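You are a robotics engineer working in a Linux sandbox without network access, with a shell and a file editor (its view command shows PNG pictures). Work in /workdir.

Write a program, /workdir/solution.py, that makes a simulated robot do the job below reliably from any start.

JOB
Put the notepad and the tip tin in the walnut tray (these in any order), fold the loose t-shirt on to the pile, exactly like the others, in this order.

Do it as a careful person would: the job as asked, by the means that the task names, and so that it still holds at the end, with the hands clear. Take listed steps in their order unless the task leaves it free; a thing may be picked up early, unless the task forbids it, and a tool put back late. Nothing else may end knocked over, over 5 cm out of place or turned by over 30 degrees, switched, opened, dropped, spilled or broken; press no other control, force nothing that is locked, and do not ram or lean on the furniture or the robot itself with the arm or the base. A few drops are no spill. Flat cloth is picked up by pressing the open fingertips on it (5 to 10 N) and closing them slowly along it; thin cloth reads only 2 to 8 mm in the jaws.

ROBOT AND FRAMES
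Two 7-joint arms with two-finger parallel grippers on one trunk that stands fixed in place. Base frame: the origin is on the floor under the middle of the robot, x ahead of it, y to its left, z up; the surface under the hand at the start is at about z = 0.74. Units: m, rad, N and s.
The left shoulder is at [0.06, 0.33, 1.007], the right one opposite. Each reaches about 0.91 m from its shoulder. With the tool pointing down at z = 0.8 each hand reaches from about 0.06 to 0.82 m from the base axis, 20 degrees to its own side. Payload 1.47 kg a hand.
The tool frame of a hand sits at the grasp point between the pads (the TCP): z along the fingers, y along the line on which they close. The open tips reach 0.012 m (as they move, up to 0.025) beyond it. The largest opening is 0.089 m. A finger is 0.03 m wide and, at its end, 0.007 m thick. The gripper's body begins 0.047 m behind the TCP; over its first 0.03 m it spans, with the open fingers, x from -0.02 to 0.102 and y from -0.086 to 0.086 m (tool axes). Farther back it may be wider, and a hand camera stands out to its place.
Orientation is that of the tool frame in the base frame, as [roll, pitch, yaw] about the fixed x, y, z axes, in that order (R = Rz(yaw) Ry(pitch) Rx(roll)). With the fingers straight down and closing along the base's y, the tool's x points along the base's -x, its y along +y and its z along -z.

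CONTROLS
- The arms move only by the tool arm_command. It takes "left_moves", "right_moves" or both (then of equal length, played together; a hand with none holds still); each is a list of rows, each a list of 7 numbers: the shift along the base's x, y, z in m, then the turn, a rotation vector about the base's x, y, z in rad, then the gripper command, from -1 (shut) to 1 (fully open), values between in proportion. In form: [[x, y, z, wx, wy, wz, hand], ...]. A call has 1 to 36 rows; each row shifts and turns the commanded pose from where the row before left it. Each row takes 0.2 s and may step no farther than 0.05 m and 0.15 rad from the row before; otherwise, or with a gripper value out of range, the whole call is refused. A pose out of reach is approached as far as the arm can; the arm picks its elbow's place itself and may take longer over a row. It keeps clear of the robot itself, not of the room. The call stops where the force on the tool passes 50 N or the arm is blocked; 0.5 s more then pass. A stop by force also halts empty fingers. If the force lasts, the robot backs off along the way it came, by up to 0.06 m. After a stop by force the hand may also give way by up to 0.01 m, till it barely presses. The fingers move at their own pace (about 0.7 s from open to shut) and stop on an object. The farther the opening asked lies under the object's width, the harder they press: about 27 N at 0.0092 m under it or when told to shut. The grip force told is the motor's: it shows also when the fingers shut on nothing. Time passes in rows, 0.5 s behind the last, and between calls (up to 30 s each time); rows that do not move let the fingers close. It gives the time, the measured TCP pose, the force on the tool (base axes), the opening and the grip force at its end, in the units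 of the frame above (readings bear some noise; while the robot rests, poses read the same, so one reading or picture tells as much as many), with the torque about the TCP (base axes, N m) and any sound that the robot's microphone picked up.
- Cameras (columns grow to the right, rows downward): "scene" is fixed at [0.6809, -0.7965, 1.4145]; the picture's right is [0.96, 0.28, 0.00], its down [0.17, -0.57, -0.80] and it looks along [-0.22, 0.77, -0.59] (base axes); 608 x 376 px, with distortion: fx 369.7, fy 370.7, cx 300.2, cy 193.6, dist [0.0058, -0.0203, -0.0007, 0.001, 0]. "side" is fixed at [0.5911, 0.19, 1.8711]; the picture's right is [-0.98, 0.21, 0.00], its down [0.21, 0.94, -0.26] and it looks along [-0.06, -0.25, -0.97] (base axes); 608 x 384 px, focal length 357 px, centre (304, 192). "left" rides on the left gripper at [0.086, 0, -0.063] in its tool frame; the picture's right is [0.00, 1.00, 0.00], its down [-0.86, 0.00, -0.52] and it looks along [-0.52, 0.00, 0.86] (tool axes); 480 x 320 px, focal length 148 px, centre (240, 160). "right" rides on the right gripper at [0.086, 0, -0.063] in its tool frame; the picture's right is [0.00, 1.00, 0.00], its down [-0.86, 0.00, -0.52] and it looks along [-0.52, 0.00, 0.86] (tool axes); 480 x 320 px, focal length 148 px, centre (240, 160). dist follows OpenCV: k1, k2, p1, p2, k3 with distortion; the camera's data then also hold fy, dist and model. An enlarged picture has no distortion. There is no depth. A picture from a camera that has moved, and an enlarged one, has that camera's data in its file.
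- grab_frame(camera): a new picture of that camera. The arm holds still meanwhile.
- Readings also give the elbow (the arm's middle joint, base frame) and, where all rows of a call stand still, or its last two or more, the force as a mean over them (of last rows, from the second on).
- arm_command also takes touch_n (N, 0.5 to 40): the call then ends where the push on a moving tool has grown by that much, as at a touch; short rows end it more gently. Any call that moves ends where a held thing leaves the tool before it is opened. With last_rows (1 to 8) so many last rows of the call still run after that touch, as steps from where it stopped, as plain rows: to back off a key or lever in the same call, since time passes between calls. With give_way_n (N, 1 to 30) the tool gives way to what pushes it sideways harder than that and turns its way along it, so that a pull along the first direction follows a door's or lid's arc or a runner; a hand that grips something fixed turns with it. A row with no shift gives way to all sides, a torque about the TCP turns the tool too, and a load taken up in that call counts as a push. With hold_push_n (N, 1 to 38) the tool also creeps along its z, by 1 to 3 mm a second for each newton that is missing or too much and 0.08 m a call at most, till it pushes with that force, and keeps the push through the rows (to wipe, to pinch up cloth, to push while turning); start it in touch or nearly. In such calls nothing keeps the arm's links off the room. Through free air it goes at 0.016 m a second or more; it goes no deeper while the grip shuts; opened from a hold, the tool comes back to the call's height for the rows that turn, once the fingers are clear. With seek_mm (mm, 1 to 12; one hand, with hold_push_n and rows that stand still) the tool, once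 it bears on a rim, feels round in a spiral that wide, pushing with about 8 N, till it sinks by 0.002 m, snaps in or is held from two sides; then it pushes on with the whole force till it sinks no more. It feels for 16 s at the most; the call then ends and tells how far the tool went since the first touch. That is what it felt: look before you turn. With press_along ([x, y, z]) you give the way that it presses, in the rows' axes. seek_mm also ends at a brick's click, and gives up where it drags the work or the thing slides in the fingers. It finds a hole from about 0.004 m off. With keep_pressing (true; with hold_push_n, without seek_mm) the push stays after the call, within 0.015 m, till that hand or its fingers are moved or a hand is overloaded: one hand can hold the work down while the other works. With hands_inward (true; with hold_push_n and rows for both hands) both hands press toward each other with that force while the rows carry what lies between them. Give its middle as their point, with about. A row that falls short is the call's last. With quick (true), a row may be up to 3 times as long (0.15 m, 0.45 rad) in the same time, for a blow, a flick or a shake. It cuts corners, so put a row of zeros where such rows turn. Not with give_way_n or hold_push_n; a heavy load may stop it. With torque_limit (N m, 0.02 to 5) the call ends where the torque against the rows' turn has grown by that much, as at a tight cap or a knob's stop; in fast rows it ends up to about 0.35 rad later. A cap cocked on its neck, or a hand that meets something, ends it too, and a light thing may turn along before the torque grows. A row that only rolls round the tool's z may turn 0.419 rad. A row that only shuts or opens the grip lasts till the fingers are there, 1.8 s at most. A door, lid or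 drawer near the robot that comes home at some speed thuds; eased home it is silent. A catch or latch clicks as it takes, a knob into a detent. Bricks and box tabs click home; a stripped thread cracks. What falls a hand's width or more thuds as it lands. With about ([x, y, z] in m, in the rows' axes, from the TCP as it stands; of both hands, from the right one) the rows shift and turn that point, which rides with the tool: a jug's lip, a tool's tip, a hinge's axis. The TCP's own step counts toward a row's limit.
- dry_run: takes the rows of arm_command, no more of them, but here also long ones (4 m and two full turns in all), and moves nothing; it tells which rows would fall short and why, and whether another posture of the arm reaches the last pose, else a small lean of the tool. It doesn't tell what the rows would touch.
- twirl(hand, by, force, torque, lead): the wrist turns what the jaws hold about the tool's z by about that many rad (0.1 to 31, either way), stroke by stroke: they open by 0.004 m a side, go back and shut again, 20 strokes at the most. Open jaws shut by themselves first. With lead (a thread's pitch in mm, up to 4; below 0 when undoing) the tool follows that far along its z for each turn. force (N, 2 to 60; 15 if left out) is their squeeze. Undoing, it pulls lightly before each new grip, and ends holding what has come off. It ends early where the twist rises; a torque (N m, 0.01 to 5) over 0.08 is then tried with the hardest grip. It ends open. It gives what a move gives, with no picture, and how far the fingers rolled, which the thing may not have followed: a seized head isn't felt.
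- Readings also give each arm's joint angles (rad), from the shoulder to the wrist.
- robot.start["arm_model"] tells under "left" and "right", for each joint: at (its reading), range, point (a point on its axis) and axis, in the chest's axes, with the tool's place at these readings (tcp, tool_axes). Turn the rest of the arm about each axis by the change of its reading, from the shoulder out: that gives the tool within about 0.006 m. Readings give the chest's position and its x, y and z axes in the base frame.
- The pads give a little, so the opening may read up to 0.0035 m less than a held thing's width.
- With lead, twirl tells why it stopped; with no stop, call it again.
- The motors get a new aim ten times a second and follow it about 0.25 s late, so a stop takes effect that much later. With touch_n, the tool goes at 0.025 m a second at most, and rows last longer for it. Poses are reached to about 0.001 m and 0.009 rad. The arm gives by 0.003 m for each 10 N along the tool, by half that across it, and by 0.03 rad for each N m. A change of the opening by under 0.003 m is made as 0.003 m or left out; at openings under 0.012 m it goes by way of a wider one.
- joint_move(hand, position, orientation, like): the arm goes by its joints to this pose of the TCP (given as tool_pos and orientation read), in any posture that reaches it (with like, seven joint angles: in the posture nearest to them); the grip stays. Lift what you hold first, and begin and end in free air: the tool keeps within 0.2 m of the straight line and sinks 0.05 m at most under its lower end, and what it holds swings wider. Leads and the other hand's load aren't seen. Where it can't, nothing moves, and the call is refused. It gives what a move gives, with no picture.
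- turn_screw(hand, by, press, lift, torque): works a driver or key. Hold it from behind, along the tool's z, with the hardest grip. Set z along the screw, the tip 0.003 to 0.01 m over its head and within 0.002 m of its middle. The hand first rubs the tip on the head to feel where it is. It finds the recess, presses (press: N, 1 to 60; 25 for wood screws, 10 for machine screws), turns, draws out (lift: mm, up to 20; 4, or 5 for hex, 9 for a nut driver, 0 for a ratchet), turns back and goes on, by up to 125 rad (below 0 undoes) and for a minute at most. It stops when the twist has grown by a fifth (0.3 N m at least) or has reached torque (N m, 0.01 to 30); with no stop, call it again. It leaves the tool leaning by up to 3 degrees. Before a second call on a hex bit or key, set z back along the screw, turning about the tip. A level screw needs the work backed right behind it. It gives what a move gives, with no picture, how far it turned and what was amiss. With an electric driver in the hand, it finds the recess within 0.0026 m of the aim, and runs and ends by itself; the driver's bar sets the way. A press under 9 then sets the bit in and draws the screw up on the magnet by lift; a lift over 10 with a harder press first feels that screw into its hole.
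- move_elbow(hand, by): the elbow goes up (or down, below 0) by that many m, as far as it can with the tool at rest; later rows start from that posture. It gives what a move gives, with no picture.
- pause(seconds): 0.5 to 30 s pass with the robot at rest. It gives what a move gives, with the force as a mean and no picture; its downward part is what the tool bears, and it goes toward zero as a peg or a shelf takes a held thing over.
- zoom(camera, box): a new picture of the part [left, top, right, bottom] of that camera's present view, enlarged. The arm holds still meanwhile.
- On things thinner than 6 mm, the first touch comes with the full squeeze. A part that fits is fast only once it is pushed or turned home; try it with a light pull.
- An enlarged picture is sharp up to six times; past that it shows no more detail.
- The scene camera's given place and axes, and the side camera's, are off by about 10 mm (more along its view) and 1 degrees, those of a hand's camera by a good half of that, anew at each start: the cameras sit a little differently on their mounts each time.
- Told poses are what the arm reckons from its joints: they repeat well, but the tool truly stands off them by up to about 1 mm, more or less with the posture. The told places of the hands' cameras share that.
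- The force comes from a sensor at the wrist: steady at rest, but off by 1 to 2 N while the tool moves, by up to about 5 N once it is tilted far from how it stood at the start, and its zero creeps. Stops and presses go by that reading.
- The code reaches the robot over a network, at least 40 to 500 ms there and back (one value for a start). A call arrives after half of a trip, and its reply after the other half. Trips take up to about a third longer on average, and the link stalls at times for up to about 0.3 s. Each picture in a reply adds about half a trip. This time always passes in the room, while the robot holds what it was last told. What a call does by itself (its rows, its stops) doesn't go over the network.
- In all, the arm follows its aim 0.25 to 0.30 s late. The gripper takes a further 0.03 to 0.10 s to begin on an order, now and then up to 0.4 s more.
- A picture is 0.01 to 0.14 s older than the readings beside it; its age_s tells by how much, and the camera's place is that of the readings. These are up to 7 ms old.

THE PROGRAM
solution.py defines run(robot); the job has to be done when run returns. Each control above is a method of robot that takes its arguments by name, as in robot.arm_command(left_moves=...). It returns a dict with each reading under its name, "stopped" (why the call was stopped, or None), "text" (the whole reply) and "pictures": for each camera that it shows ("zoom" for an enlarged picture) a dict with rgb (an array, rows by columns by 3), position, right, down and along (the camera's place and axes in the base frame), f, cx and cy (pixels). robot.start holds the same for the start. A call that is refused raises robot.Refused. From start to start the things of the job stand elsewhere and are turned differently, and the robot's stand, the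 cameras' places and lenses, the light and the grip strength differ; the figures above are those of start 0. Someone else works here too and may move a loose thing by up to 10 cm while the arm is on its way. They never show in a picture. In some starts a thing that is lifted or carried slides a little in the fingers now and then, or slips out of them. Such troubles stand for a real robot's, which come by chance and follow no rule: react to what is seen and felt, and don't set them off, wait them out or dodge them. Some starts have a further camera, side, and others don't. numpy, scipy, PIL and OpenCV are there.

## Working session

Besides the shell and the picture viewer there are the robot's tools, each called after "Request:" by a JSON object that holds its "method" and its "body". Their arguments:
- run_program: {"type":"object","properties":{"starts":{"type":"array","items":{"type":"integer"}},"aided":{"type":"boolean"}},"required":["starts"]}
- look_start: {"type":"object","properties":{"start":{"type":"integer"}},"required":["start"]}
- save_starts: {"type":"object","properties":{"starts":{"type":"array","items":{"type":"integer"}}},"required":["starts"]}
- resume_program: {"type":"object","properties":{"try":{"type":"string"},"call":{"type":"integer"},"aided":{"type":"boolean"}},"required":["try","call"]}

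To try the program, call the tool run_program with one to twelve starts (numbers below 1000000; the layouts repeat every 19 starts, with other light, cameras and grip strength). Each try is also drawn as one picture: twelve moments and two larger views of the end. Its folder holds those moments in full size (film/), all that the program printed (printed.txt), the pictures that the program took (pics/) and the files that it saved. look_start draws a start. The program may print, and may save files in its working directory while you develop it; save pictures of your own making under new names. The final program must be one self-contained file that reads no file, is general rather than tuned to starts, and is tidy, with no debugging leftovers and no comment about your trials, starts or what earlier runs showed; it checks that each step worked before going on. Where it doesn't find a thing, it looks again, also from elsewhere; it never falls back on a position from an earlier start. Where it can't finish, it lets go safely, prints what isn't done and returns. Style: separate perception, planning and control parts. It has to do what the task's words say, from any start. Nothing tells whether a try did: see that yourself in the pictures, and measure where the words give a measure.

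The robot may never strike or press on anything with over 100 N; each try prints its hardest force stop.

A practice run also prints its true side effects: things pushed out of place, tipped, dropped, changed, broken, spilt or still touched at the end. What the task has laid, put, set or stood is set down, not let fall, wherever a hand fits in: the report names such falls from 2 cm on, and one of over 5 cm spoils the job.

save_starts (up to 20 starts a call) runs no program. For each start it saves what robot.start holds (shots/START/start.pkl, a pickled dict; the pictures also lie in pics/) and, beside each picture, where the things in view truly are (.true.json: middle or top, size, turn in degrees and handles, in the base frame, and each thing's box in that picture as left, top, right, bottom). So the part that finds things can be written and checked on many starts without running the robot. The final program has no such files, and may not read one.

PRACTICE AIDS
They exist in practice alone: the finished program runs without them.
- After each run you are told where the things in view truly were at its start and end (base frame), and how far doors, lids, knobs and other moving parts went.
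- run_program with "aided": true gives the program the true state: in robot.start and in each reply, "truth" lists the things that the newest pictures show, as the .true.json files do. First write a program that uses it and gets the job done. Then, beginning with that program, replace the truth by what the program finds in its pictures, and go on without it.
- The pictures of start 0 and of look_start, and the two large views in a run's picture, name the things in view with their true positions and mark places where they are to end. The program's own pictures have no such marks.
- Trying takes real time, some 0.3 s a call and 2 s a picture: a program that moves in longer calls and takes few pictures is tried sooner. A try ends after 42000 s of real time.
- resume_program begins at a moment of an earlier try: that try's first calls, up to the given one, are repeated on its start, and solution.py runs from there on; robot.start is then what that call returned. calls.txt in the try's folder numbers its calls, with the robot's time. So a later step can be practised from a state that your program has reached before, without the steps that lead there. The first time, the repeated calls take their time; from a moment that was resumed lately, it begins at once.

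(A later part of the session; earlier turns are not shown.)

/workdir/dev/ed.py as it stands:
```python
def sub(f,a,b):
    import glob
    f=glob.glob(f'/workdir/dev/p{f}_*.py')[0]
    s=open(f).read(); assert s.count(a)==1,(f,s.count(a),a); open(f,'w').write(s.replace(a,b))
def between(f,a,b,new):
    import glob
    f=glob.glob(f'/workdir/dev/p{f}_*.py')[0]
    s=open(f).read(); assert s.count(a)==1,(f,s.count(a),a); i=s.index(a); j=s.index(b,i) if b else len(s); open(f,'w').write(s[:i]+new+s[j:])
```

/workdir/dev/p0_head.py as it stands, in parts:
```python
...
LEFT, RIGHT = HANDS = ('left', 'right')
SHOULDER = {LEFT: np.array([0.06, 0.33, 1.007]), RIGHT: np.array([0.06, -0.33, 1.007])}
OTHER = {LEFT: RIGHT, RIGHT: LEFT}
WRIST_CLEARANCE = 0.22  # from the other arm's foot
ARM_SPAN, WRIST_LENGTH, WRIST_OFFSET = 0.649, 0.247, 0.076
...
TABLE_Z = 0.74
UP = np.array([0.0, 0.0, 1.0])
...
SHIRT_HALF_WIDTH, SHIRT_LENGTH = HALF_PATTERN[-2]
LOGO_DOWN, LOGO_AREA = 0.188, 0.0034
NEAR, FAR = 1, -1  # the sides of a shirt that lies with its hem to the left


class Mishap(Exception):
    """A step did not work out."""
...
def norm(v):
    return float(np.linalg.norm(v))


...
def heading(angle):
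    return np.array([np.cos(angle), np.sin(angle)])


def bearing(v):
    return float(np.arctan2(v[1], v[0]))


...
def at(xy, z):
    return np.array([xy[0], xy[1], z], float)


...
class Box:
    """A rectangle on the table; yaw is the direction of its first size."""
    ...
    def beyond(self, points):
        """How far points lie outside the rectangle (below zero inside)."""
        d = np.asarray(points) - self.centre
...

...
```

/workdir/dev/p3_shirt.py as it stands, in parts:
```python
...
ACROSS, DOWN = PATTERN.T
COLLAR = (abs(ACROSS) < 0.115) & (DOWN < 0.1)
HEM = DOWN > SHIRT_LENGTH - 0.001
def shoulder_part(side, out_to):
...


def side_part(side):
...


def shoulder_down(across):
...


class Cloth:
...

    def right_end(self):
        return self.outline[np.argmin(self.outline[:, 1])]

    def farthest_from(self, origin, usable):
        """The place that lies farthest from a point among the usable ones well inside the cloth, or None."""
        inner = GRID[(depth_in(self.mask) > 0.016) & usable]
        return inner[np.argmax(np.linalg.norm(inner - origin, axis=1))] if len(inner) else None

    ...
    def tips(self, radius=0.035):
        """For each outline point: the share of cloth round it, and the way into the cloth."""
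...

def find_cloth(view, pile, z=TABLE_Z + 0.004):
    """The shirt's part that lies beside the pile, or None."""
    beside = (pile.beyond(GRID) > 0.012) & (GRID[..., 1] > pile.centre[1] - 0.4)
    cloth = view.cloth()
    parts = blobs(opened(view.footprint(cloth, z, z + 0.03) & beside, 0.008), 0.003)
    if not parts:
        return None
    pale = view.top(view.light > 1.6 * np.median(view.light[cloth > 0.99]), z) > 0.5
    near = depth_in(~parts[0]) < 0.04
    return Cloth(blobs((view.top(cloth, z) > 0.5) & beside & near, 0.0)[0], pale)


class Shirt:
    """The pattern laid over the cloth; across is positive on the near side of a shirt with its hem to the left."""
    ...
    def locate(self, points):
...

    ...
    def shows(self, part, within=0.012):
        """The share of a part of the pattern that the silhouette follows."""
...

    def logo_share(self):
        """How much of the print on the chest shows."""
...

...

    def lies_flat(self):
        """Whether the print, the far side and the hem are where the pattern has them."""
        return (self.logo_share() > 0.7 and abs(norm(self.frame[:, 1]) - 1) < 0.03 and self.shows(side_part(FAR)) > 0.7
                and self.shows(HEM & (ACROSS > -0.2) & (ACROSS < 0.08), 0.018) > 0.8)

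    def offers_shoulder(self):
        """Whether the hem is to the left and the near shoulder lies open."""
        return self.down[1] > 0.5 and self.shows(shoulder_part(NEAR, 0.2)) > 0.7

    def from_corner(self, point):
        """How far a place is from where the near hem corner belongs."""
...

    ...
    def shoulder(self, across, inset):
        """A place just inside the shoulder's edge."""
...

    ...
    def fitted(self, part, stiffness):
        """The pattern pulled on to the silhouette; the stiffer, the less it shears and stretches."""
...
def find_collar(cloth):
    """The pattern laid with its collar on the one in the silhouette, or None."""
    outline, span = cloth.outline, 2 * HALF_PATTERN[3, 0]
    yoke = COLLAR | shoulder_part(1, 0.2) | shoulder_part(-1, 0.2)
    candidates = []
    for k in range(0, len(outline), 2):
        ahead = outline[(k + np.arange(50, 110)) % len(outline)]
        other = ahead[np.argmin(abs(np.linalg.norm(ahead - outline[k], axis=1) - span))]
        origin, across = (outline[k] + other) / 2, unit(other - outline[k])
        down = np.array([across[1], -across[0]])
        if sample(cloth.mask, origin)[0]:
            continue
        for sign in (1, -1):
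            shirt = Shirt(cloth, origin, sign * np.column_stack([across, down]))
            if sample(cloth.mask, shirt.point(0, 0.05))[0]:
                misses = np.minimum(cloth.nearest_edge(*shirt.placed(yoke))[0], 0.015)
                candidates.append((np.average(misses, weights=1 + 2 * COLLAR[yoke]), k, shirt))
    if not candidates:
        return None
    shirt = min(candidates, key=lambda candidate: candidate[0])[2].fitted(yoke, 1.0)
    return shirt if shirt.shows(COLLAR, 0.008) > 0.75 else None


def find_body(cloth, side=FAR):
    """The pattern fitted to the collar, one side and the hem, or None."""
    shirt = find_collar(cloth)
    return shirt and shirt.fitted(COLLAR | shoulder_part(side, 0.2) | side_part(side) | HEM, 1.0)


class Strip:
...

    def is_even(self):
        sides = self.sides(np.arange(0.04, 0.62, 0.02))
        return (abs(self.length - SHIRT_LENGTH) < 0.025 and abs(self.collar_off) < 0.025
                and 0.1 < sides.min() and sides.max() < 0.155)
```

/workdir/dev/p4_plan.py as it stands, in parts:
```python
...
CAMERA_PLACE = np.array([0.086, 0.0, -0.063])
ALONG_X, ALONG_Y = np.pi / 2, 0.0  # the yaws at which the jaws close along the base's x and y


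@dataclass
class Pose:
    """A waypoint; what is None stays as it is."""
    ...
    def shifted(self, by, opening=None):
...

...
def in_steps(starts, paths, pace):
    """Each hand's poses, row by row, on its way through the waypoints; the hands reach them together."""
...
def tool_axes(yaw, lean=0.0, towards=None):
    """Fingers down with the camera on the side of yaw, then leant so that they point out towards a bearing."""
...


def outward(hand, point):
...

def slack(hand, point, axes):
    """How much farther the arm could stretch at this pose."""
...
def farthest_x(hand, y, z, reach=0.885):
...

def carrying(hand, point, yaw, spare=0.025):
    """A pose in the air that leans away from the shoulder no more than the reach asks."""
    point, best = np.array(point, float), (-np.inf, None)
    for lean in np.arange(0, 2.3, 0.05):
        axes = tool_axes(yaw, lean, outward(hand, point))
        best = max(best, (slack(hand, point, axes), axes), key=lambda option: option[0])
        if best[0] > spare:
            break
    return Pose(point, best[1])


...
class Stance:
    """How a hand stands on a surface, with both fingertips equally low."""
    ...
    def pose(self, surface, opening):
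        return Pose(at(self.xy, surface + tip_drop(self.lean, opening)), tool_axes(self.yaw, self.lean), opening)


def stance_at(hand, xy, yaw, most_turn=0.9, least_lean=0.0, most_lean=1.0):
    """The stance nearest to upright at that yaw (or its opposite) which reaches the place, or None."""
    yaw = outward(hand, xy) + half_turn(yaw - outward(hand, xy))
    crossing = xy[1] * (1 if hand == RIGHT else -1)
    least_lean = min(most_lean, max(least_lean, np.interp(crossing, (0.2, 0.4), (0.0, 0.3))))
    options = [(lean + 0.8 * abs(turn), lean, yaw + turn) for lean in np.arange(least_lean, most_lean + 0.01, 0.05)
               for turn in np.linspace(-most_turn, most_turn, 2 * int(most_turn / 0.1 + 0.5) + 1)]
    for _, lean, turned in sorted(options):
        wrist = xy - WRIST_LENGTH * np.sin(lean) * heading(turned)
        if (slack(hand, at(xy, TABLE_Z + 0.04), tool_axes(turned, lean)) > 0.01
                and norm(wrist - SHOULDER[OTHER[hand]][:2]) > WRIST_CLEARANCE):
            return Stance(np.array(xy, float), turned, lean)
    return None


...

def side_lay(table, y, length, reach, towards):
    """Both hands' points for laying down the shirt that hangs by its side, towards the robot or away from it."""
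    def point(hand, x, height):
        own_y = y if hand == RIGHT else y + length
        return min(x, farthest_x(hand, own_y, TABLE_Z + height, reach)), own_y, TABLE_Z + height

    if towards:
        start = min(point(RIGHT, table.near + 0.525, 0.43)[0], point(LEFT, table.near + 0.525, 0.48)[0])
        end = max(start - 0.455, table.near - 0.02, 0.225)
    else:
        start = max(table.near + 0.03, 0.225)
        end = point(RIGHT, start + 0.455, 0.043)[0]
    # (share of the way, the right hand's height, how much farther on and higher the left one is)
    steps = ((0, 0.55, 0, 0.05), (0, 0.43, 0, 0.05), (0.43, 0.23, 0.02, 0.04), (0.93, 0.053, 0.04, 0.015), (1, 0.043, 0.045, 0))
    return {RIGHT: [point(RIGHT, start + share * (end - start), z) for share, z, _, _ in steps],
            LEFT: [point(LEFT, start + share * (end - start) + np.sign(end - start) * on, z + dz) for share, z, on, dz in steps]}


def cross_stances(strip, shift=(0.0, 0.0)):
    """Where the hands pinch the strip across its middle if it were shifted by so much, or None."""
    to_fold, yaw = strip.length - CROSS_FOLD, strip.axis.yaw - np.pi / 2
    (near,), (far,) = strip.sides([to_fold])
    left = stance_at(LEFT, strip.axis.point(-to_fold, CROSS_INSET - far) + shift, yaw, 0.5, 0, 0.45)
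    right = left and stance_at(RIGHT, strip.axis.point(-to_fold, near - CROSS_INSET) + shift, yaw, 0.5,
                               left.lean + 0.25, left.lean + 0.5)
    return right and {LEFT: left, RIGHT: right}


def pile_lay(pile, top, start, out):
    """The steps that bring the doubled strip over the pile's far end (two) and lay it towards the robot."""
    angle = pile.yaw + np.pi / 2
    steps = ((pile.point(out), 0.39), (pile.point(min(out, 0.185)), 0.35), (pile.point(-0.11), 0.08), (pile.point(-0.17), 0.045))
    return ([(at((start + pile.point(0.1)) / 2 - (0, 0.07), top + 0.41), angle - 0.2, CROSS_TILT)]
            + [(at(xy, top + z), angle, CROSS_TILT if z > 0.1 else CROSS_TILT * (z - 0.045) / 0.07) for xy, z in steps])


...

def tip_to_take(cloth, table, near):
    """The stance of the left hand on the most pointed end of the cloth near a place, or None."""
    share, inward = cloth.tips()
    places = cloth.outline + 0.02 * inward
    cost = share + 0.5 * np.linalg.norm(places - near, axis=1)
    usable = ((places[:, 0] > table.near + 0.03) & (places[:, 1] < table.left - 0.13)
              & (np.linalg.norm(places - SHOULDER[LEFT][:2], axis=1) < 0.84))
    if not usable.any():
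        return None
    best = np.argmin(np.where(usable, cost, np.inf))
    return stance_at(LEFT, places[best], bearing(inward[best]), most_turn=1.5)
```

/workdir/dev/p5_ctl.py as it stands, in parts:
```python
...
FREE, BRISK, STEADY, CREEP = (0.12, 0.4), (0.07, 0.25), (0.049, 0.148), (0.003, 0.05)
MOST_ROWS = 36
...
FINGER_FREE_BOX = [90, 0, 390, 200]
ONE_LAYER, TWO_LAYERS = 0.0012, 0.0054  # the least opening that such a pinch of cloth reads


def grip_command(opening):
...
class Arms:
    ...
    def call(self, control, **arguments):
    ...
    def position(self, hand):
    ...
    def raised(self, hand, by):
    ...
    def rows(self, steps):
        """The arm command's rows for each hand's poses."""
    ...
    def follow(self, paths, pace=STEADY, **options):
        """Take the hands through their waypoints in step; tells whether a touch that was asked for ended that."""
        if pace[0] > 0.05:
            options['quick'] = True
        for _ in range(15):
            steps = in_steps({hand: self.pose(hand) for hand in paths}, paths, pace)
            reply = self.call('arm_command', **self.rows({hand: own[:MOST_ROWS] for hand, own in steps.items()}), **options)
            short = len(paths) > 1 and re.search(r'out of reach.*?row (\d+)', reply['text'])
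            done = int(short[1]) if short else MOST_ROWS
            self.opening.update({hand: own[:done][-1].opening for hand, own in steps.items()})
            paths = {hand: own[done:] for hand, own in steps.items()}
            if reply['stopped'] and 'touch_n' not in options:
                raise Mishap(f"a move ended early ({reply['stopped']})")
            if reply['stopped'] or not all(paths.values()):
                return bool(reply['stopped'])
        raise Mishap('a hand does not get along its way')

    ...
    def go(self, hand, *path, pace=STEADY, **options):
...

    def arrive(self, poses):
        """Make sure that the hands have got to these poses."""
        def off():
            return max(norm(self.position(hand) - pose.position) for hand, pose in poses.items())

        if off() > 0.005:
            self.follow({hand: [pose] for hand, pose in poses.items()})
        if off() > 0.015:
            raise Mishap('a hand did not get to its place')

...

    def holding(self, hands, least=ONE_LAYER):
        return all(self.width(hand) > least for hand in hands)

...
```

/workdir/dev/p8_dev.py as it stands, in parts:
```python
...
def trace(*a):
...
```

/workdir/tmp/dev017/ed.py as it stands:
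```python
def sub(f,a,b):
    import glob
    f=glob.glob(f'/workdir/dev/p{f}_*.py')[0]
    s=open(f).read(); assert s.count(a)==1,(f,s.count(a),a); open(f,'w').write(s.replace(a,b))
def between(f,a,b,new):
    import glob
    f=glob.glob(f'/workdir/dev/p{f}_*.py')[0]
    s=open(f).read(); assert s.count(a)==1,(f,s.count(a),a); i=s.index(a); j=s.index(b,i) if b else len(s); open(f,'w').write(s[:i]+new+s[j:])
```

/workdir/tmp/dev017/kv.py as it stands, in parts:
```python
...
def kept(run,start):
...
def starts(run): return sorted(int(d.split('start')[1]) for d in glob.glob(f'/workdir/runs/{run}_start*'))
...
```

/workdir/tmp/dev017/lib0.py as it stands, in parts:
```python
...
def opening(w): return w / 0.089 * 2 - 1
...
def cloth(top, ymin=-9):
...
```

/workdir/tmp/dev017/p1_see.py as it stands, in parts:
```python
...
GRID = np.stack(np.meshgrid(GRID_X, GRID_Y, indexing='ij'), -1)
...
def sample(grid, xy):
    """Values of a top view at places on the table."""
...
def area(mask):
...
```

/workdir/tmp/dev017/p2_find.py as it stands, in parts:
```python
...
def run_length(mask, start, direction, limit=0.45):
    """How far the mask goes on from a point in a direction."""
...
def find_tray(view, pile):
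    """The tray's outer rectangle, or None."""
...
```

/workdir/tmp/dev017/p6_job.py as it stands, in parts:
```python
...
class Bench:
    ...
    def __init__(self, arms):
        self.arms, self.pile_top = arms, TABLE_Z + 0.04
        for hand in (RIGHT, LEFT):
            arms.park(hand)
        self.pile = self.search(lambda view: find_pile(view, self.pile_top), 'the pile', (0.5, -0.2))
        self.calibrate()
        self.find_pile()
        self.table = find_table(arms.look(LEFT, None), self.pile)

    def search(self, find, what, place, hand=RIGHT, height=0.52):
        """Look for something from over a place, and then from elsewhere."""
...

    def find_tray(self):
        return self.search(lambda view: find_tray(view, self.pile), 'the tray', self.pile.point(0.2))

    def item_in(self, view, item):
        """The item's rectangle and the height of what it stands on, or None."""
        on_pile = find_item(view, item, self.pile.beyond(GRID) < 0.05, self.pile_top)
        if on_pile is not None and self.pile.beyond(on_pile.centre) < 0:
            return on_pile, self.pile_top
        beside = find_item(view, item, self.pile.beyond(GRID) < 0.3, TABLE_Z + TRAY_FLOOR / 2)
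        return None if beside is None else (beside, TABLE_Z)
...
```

```bash
cd /workdir; mkdir -p tmp/dev019; cp dev/p*.py tmp/dev019/; cat > tmp/ed7.py <<'E'
import sys; sys.path.insert(0,'/workdir/dev')
from ed import *
# ---- perception
between(3,"    def lies_flat(self):","    def offers_shoulder",'''    def lies_flat(self):
        """Whether it lies along the table with the print, the collar, the far side and the hem where they belong."""
        return (self.logo_share() > 0.7 and abs(self.down[0] + 0.03) < 0.11 and abs(norm(self.frame[:, 1]) - 1) < 0.03
                and self.shows(COLLAR) > 0.5 and self.shows(side_part(FAR)) > 0.7
                and self.shows(HEM & (ACROSS > -0.2) & (ACROSS < 0.08), 0.018) > 0.8)

''')
sub(3,'''    def right_end(self):
        return self.outline[np.argmin(self.outline[:, 1])]
''','''    def right_end(self):
        return self.outline[np.argmin(self.outline[:, 1])]

    def logo_place(self):
        """The middle of what shows of the print, or None."""
        return GRID[self.logo].mean(0) if area(self.logo) > 0.15 * LOGO_AREA else None
''')
sub(3,'''    return shirt if shirt.shows(COLLAR, 0.008) > 0.75 else None
''','''    logo = cloth.logo_place()
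    agrees = logo is None or norm(shirt.locate(logo) - (0, LOGO_DOWN)) < 0.07
    return shirt if agrees and shirt.shows(COLLAR, 0.008) > 0.75 and area(cloth.mask) > 0.1 else None


def find_near_half(cloth, corner):
    """The pattern laid by the print and the near hem corner, for when the collar lies on the pile, or None."""
    logo = cloth.logo_place()
    if logo is None:
        return None
    yaw = bearing(corner - logo) - np.arctan2(SHIRT_HALF_WIDTH, SHIRT_LENGTH - 0.05 - LOGO_DOWN)
    frame = np.column_stack([heading(yaw + np.pi / 2), heading(yaw)])
    shirt = Shirt(cloth, logo - LOGO_DOWN * heading(yaw), frame).fitted(shoulder_part(NEAR, 0.26) | side_part(NEAR), 3.0)
    return shirt if norm(shirt.locate(logo) - (0, LOGO_DOWN)) < 0.05 else None
''')
between(3,"    def is_even(self):",None,'''    def is_even(self):
        sides = self.sides(np.arange(0.04, 0.62, 0.02))
        return (abs(self.length - SHIRT_LENGTH) < 0.025 and abs(self.collar_off) < 0.022
                and np.all(abs(sides - STRIP_WIDTH / 2) < 0.022))


''')
sub(0,"NEAR, FAR = 1, -1  # the sides of a shirt that lies with its hem to the left\n",'''NEAR, FAR = 1, -1  # the sides of a shirt that lies with its hem to the left
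STRIP_WIDTH = 0.26  # with the sides tucked under; its ends widen to the pile's width as they hang
''')
# ---- planning
sub(4,'''def carrying(hand, point, yaw, spare=0.025):
    """A pose in the air that leans away from the shoulder no more than the reach asks."""
    point, best = np.array(point, float), (-np.inf, None)
    for lean in np.arange(0, 2.3, 0.05):
        axes = tool_axes(yaw, lean, outward(hand, point))
        best = max(best, (slack(hand, point, axes), axes), key=lambda option: option[0])
        if best[0] > spare:
            break
    return Pose(point, best[1])
''','''def clearance(hand, point, axes):
    """How much nearer the wrist could come to the other arm's foot."""
    return norm((point - WRIST_LENGTH * axes[:, 2] - SHOULDER[OTHER[hand]])[:2]) - WRIST_CLEARANCE


def carrying(hand, point, yaw, spare=0.025):
    """A pose in the air that leans away from the shoulder no more than the reach and the other arm ask."""
    point = np.array(point, float)
    choices = [tool_axes(yaw, lean, outward(hand, point)) for lean in np.arange(0, 2.3, 0.05)]
    return Pose(point, max(choices, key=lambda axes: min(slack(hand, point, axes) - spare, clearance(hand, point, axes), 0)))
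''')
sub(4,'''        wrist = xy - WRIST_LENGTH * np.sin(lean) * heading(turned)
        if (slack(hand, at(xy, TABLE_Z + 0.04), tool_axes(turned, lean)) > 0.01
                and norm(wrist - SHOULDER[OTHER[hand]][:2]) > WRIST_CLEARANCE):
''','''        point, axes = at(xy, TABLE_Z + 0.04), tool_axes(turned, lean)
        if slack(hand, point, axes) > 0.01 and clearance(hand, point, axes) > 0:
''')
sub(4,'''tool_axes(self.yaw, self.lean), opening)
''','''tool_axes(self.yaw, self.lean), opening)

    def moved(self, ahead):
        return Stance(self.xy + ahead * heading(self.yaw), self.yaw, self.lean)

    def drawn_back(self, hand):
        """The stance on the same place with the wrist nearer to its own shoulder."""
        return Stance(self.xy, self.yaw + np.clip(outward(hand, self.xy) - self.yaw, -0.15, 0.15), min(self.lean + 0.15, 1.0))
''')
sub(4,'''def side_lay(table, y, length, reach, towards):''','''def diagonal_ends(near, y, tray):
    """How far out the right and the left hand lay the stretched diagonal, so that it passes the tray by."""
    for back in np.arange(0, 0.16, 0.01):
        right = min(near + 0.47 - back, farthest_x(RIGHT, y, TABLE_Z + 0.06))
        left = min(near + 0.47 + min(back, 0.08), farthest_x(LEFT, y + 0.78, TABLE_Z + 0.06))
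        gaps = tray.beyond(np.linspace((right, y), (left, y + 0.78), 40))
        if gaps[0] > 0.05 and gaps.min() > 0.02:
            break
    return (right, left) if back else (min(right, left),) * 2


def side_lay(near, y, length, reach, towards):''')
sub(4,'''        start = min(point(RIGHT, table.near + 0.525, 0.43)[0], point(LEFT, table.near + 0.525, 0.48)[0])
        end = max(start - 0.455, table.near - 0.02, 0.225)
    else:
        start = max(table.near + 0.03, 0.225)
''','''        start = min(point(RIGHT, near + 0.525, 0.43)[0], point(LEFT, near + 0.525, 0.48)[0])
        end = max(start - 0.455, near - 0.02)
    else:
        start = near + 0.03
''')
between(4,"def cross_stances(strip","def pile_lay",'''def cross_stances(strip, shift=(0.0, 0.0)):
    """Where the hands pinch the strip across its middle if it were shifted by so much, or None."""
    to_fold, yaw = strip.length - CROSS_FOLD, strip.axis.yaw - np.pi / 2
    (near,), (far,) = strip.sides([to_fold])
    left = stance_at(LEFT, strip.axis.point(-to_fold, (near - far - CROSS_GAP) / 2) + shift, yaw, 0.5, 0, 0.45)
    right = left and stance_at(RIGHT, strip.axis.point(-to_fold, (near - far + CROSS_GAP) / 2) + shift, yaw, 0.5,
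                               left.lean + 0.25, left.lean + 0.5)
    return right and {LEFT: left, RIGHT: right}


''')
sub(4,"the yaws at which the jaws close along the base's x and y\n",'''the yaws at which the jaws close along the base's x and y
CROSS_FOLD = 0.365  # from the collar's peaks
CROSS_GAP, CROSS_TILT = 0.15, 0.1  # of the hands that hold the strip across its middle
''')
between(4,"def tip_to_take","    if not usable.any",'''def tip_to_take(cloth, free, near):
    """The stance of the left hand on the most pointed end of the cloth near a place, or None."""
    share, inward = cloth.tips()
    places = cloth.outline + 0.02 * inward
    cost = share + 0.5 * np.linalg.norm(places - near, axis=1)
    usable = sample(free, places) & (np.linalg.norm(places - SHOULDER[LEFT][:2], axis=1) < 0.84)
''')
# ---- control
between(5,"        for _ in range(15):","    def go(",'''        for _ in range(30):
            steps = in_steps({hand: self.pose(hand) for hand in paths}, paths, pace)
            reply = self.call('arm_command', **self.rows({hand: own[:MOST_ROWS] for hand, own in steps.items()}), **options)
            # A row that falls short is the last of a call for two hands; a small miss is passed over.
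            short = len(paths) > 1 and re.search(r'out of reach.*?row (\\d+)', reply['text'])
            done = int(short[1]) if short else MOST_ROWS
            aims = {hand: own[:done][-1] for hand, own in steps.items()}
            self.opening.update({hand: aim.opening for hand, aim in aims.items()})
            paths = {hand: own[done + bool(short):] or own[done:] for hand, own in steps.items()}
            if reply['stopped'] and 'touch_n' not in options:
                raise Mishap(f"a move ended early ({reply['stopped']})")
            if reply['stopped'] or not all(paths.values()):
                return bool(reply['stopped'])
            if self.off(aims) > 0.06:
                break
        raise Mishap('a hand does not get along its way')

    def off(self, poses):
        return max(norm(self.position(hand) - pose.position) for hand, pose in poses.items())

    def in_reach(self, paths):
        text = self.call('dry_run', **self.rows(in_steps({hand: self.pose(hand) for hand in paths}, paths, FREE)))['text']
        trace('dry', text[:170] if 'fall short' in text else 'ok')  # DEV
        return 'fall short' not in text

    def first_in_reach(self, plans):
        """The first of several sets of paths that the arms can follow, or else the last."""
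        for paths in plans:
            if self.in_reach(paths):
                break
        return paths

''')
between(5,"    def arrive(self, poses):","    def holding(",'''    def hover(self, stances, surface, opening):
        """Bring the open hands over their places, leaning more where the arms ask for it; gives the stances taken."""
        if None in stances.values():
            raise Mishap('the cloth is out of reach')
        for _ in range(4):
            poses = {hand: stance.pose(surface + 0.055, opening) for hand, stance in stances.items()}
            paths = {hand: [pose.shifted(-0.08 * pose.axes[:, 2], opening), pose] for hand, pose in poses.items()}
            if self.in_reach({hand: path + [path[-1].shifted(-0.05 * UP)] for hand, path in paths.items()}):
                self.follow(paths, FREE)
                return stances
            hand = RIGHT if RIGHT in stances else LEFT
            stances = {**stances, hand: stances[hand].drawn_back(hand)}
        raise Mishap('the cloth is out of reach')

    def pinch(self, stances, surface, opening):
        """Lower the open fingertips on to the cloth, press, and close them slowly along it."""
        poses = {hand: stance.pose(surface + 0.005, opening) for hand, stance in stances.items()}
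        if self.follow({hand: [pose] for hand, pose in poses.items()}, touch_n=5) and len(poses) > 1:
            for hand, pose in poses.items():
                if self.off({hand: pose}) > 0.012:
                    self.go(hand, pose, touch_n=5)
        if any(norm((self.position(hand) - pose.position)[:2]) > 0.015 for hand, pose in poses.items()):
            raise Mishap('a hand did not get to its place')
        self.follow({hand: [Pose(opening=w) for w in np.linspace(opening, 0, 6)] for hand in poses}, hold_push_n=PINCH_PUSH)

    def take(self, stances, surface=TABLE_Z, opening=0.04, least=ONE_LAYER):
        """Pinch the cloth and lift it a little; a hand that got too little of it pinches again. Gives the stances taken."""
        planned = self.hover(stances, surface, opening)
        taken, hands = dict(planned), list(planned)
        for attempt, ahead in enumerate((0, 0, 0.01, -0.01)):
            taken.update({hand: planned[hand].moved(ahead if hand == LEFT else -ahead) for hand in hands})
            if attempt:
                self.follow({hand: [Pose(opening=opening)] * 3 + [taken[hand].pose(surface + 0.035, opening)] for hand in hands})
            self.pinch({hand: taken[hand] for hand in hands}, surface, opening)
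            self.follow({hand: [self.raised(hand, 0.02)] for hand in hands})
            hands = [hand for hand in hands if not self.holding([hand], least)]
            if not hands:
                return taken
        raise Mishap('the cloth could not be pinched')

''')
sub(5,"the least opening that such a pinch of cloth reads\n","the least opening that such a pinch of cloth reads\nPINCH_PUSH = 8.0\n")
# ---- bench
sub(6,'''    def find_tray(self):
        return self.search(lambda view: find_tray(view, self.pile), 'the tray', self.pile.point(0.2))
''','''    def find_tray(self):
        self.tray = self.search(lambda view: find_tray(view, self.pile), 'the tray', self.pile.point(0.2))
        return self.tray

    def free(self):
        """Where a hand may pinch on the table: clear of its edges, the pile and the tray."""
        return ((GRID[..., 0] > self.table.near + 0.025) & (GRID[..., 1] < self.table.left - 0.13)
                & (self.pile.beyond(GRID) > 0.035) & (self.tray.beyond(GRID) > 0.06))
''')
sub(6,"        self.arms, self.pile_top = arms, TABLE_Z + 0.04\n","        self.arms, self.pile_top, self.tray = arms, TABLE_Z + 0.04, None\n")
E
python3 tmp/ed7.py
cat > tmp/nh.py <<'E'
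import sys,re
exec(open('/workdir/dev/kv.py').read().split("if __name__")[0])
for run in ('019','017'):
  for s in starts(run):
    L=open(f'/workdir/runs/{run}_start{s}/log.txt').read().split('\n')
    for k in kept(run,s):
        if k['tag']!='diag': continue
        i=next(i for i,l in enumerate(L) if l.strip().startswith(f"KEEP {k['n']} "))
        corner=np.array(eval(re.search(r'\| (\[[^\]]*\])',L[i-1])[1]))[:2]; end=np.array(eval(re.findall(r'\| (\[[^\]]*\])',L[i-2])[1]))[:2]
        c=find_cloth(k['view'],k['pile']); 
        if not c: continue
        col=find_collar(c)
        cut=find_cloth(k['view'],Box(np.array([k['pile'].centre[0],end[1]+0.25-0.143]),(0.9,0.286),0))
        n=cut and find_near_half(cut,corner)
        f=lambda s:(s.shoulder(0.19,0.02).round(3),round(bearing(s.down),2),s.offers_shoulder(),round(s.from_corner(corner),3),round(s.logo_share(),2)) if s else None
        print(run,s,k['n'],f(col),f(n))
E
python3 tmp/nh.py | sed 's/array//g; s/np.float64//g'
```

```text
019 0 3 (([0.322, 0.371]), 0.7, True, 0.058, (1.04)) None
019 1 3 (([0.369, 0.222]), 0.73, True, 0.038, (0.97)) (([0.375, 0.202]), 0.77, True, 0.025, (0.44))
019 2 3 (([0.434, 0.263]), 0.73, True, 0.051, (0.97)) (([0.439, 0.235]), 0.78, True, 0.035, (0.96))
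019 3 3 (([0.465, 0.298]), 0.74, True, 0.067, (0.96)) None
019 3 15 (([0.73 , 0.638]), -0.75, np.False_, 0.532, (0.9)) None
019 5 3 (([0.274, 0.277]), 0.69, True, 0.066, (1.0)) None
019 7 3 (([0.386, 0.34 ]), 0.69, True, 0.07, (0.91)) (([0.402, 0.284]), 0.83, True, 0.034, (0.79))
019 7 13 (([0.89 , 0.632]), -1.17, np.False_, 0.674, (0.29)) None
019 8 3 (([0.429, 0.358]), 0.72, True, 0.067, (0.98)) None
019 8 11 None None
019 8 12 None None
019 8 13 None None
019 10 3 None None
019 10 4 (([0.497, 0.085]), 0.88, True, 0.14, (0.0)) None
019 10 5 (([0.353, 0.185]), 0.72, True, 0.07, (0.47)) None
019 10 12 (([0.301, 0.219]), 0.74, True, 0.019, (0.96)) None
019 13 3 None None
019 13 4 (([0.289, 0.257]), 0.65, True, 0.088, (0.44)) None
019 14 3 None None
019 14 4 None None
019 14 5 None None
019 17 3 None None
019 17 4 None None
019 17 5 None None
019 17 10 None None
019 17 11 None None
019 18 3 (([0.382, 0.321]), 0.71, True, 0.064, (1.03)) (([0.397, 0.286]), 0.78, True, 0.041, (1.01))
017 0 3 (([0.458, 0.255]), 0.8, True, 0.145, (0.0)) None
017 0 5 (([0.333, 0.353]), 0.73, True, 0.097, (0.45)) None
017 1 3 None None
017 1 5 (([0.541, 0.087]), 0.93, True, 0.114, (0.0)) None
017 2 3 (([0.428, 0.271]), 0.71, True, 0.053, (0.96)) (([0.435, 0.246]), 0.77, True, 0.035, (0.96))
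017 2 11 (([0.687, 0.608]), -0.73, np.False_, 0.576, (0.76)) None
017 3 3 (([0.464, 0.308]), 0.71, True, 0.067, (0.97)) (([0.478, 0.261]), 0.81, True, 0.042, (0.93))
017 5 3 None None
017 5 7 (([0.278, 0.22 ]), 0.83, True, 0.02, (0.94)) (([0.284, 0.208]), 0.85, False, 0.018, (0.4))
017 7 3 (([0.376, 0.34 ]), 0.68, True, 0.07, (0.93)) None
017 7 9 (([0.613, 0.689]), -0.67, np.False_, 0.546, (0.87)) (([0.417, 0.55 ]), 0.44, np.False_, 0.205, (0.5))
017 8 3 (([0.445, 0.353]), 0.74, True, 0.073, (0.0)) None
017 8 5 None None
017 10 3 (([0.322, 0.249]), 0.68, True, 0.066, (0.93)) (([0.331, 0.222]), 0.73, True, 0.051, (0.41))
017 13 3 (([0.27 , 0.244]), 0.72, True, 0.045, (0.98)) None
017 14 3 None None
017 14 5 (([0.37 , 0.433]), 0.73, True, 0.126, (0.39)) None
017 17 3 (([0.232, 0.463]), 0.67, True, 0.08, (1.06)) None
017 18 3 (([0.384, 0.311]), 0.68, True, 0.071, (0.98)) None
017 18 11 None None
017 18 13 (([0.606, 0.674]), -0.69, np.False_, 0.503, (0.0)) None
```

```bash
cd /workdir; cat > tmp/ed8.py <<'E'
import sys; sys.path.insert(0,'/workdir/dev')
from ed import *
between(3,"def find_near_half","def find_body",'''def find_on_diagonal(cloth, sleeve, corner):
    """The pattern laid by where the far sleeve and the near hem corner were held, and moved on to the near shoulder."""
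    yaw = bearing(corner - sleeve) - 0.86
    frame = np.column_stack([heading(yaw + np.pi / 2), heading(yaw)])
    shirt = Shirt(cloth, sleeve - frame @ (-0.335, 0.113), frame)
    beyond = run_length(cloth.mask, shirt.point(0.17, shoulder_down(0.17) + 0.08), -shirt.down) - 0.08
    return Shirt(cloth, shirt.origin - beyond * shirt.down, frame) if abs(beyond) < 0.04 else None


''')
sub(3,'''    """The shirt's part that lies beside the pile, or None."""
    beside = (pile.beyond(GRID) > 0.012) & (GRID[..., 1] > pile.centre[1] - 0.4)
''','''    """The shirt's part that lies beside the pile (or with the pile's left part, within a margin below zero), or None."""
    beside = (pile.beyond(GRID) > margin) & (GRID[..., 1] > pile.centre[1] - 0.4)
''')
sub(3,"def find_cloth(view, pile, z=TABLE_Z + 0.004):","def find_cloth(view, pile, z=TABLE_Z + 0.004, margin=0.012):")
E
python3 tmp/ed8.py; sed -i 's/cut=find_cloth.*/cut=find_cloth(k["view"],k["pile"],margin=-1)/; s/n=cut and find_near_half(cut,corner)/n=cut and find_on_diagonal(cut,end,corner)/' tmp/nh.py; python3 tmp/nh.py | sed 's/array//g; s/np.float64//g; s/np.False_/False/g' | grep -v 'None None'
```

```text
019 0 3 (([0.322, 0.371]), 0.7, True, 0.058, (1.04)) (([0.324, 0.364]), 0.71, True, 0.058, (1.04))
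019 1 3 (([0.369, 0.222]), 0.73, True, 0.038, (0.97)) (([0.367, 0.23 ]), 0.71, True, 0.044, (0.97))
019 2 3 (([0.434, 0.263]), 0.73, True, 0.051, (0.97)) (([0.432, 0.268]), 0.69, True, 0.061, (0.97))
019 3 3 (([0.465, 0.298]), 0.74, True, 0.067, (0.96)) (([0.461, 0.319]), 0.68, True, 0.078, (0.96))
019 3 15 (([0.73 , 0.638]), -0.75, False, 0.532, (0.9)) (([0.456, 0.315]), 0.68, True, 0.11, (0.0))
019 5 3 (([0.274, 0.277]), 0.69, True, 0.066, (1.0)) (([0.276, 0.276]), 0.71, True, 0.064, (1.0))
019 7 3 (([0.386, 0.34 ]), 0.69, True, 0.07, (0.91)) (([0.386, 0.344]), 0.7, True, 0.072, (0.91))
019 7 13 (([0.89 , 0.632]), -1.17, False, 0.674, (0.29)) None
019 8 3 (([0.429, 0.358]), 0.72, True, 0.067, (0.98)) (([0.422, 0.379]), 0.68, True, 0.078, (0.98))
019 10 4 (([0.497, 0.085]), 0.88, True, 0.14, (0.0)) None
019 10 5 (([0.353, 0.185]), 0.72, True, 0.07, (0.47)) (([0.338, 0.242]), 0.71, True, 0.076, (0.46))
019 10 12 (([0.301, 0.219]), 0.74, True, 0.019, (0.96)) (([0.305, 0.214]), 0.71, True, 0.026, (0.96))
019 13 4 (([0.289, 0.257]), 0.65, True, 0.088, (0.44)) (([0.286, 0.26 ]), 0.71, True, 0.073, (0.44))
019 17 4 None (([0.272, 0.474]), 0.7, True, 0.125, (0.39))
019 18 3 (([0.382, 0.321]), 0.71, True, 0.064, (1.03)) (([0.382, 0.321]), 0.7, True, 0.068, (1.03))
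017 0 3 (([0.458, 0.255]), 0.8, True, 0.145, (0.0)) None
017 0 5 (([0.333, 0.353]), 0.73, True, 0.097, (0.45)) (([0.33 , 0.371]), 0.7, True, 0.105, (0.45))
017 1 5 (([0.541, 0.087]), 0.93, True, 0.114, (0.0)) None
017 2 3 (([0.428, 0.271]), 0.71, True, 0.053, (0.96)) (([0.43 , 0.267]), 0.69, True, 0.059, (0.96))
017 2 11 (([0.687, 0.608]), -0.73, False, 0.576, (0.76)) (([0.418, 0.259]), 0.69, True, 0.042, (0.0))
017 3 3 (([0.464, 0.308]), 0.71, True, 0.067, (0.97)) (([0.46 , 0.315]), 0.68, True, 0.073, (0.97))
017 5 7 (([0.278, 0.22 ]), 0.83, True, 0.02, (0.94)) (([0.265, 0.27 ]), 0.71, True, 0.04, (0.94))
017 7 3 (([0.376, 0.34 ]), 0.68, True, 0.07, (0.93)) (([0.376, 0.338]), 0.7, True, 0.069, (0.93))
017 7 9 (([0.613, 0.689]), -0.67, False, 0.546, (0.87)) (([0.374, 0.336]), 0.7, True, 0.046, (0.0))
017 8 3 (([0.445, 0.353]), 0.74, True, 0.073, (0.0)) (([0.435, 0.391]), 0.68, True, 0.094, (0.0))
017 10 3 (([0.322, 0.249]), 0.68, True, 0.066, (0.93)) (([0.328, 0.232]), 0.71, True, 0.058, (0.93))
017 13 3 (([0.27 , 0.244]), 0.72, True, 0.045, (0.98)) (([0.27 , 0.246]), 0.71, True, 0.046, (0.98))
017 14 5 (([0.37 , 0.433]), 0.73, True, 0.126, (0.39)) None
017 17 3 (([0.232, 0.463]), 0.67, True, 0.08, (1.06)) (([0.23 , 0.476]), 0.71, True, 0.075, (1.06))
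017 18 3 (([0.384, 0.311]), 0.68, True, 0.071, (0.98)) (([0.382, 0.323]), 0.7, True, 0.07, (0.98))
017 18 13 (([0.606, 0.674]), -0.69, False, 0.503, (0.0)) (([0.362, 0.304]), 0.7, True, 0.06, (0.0))
```

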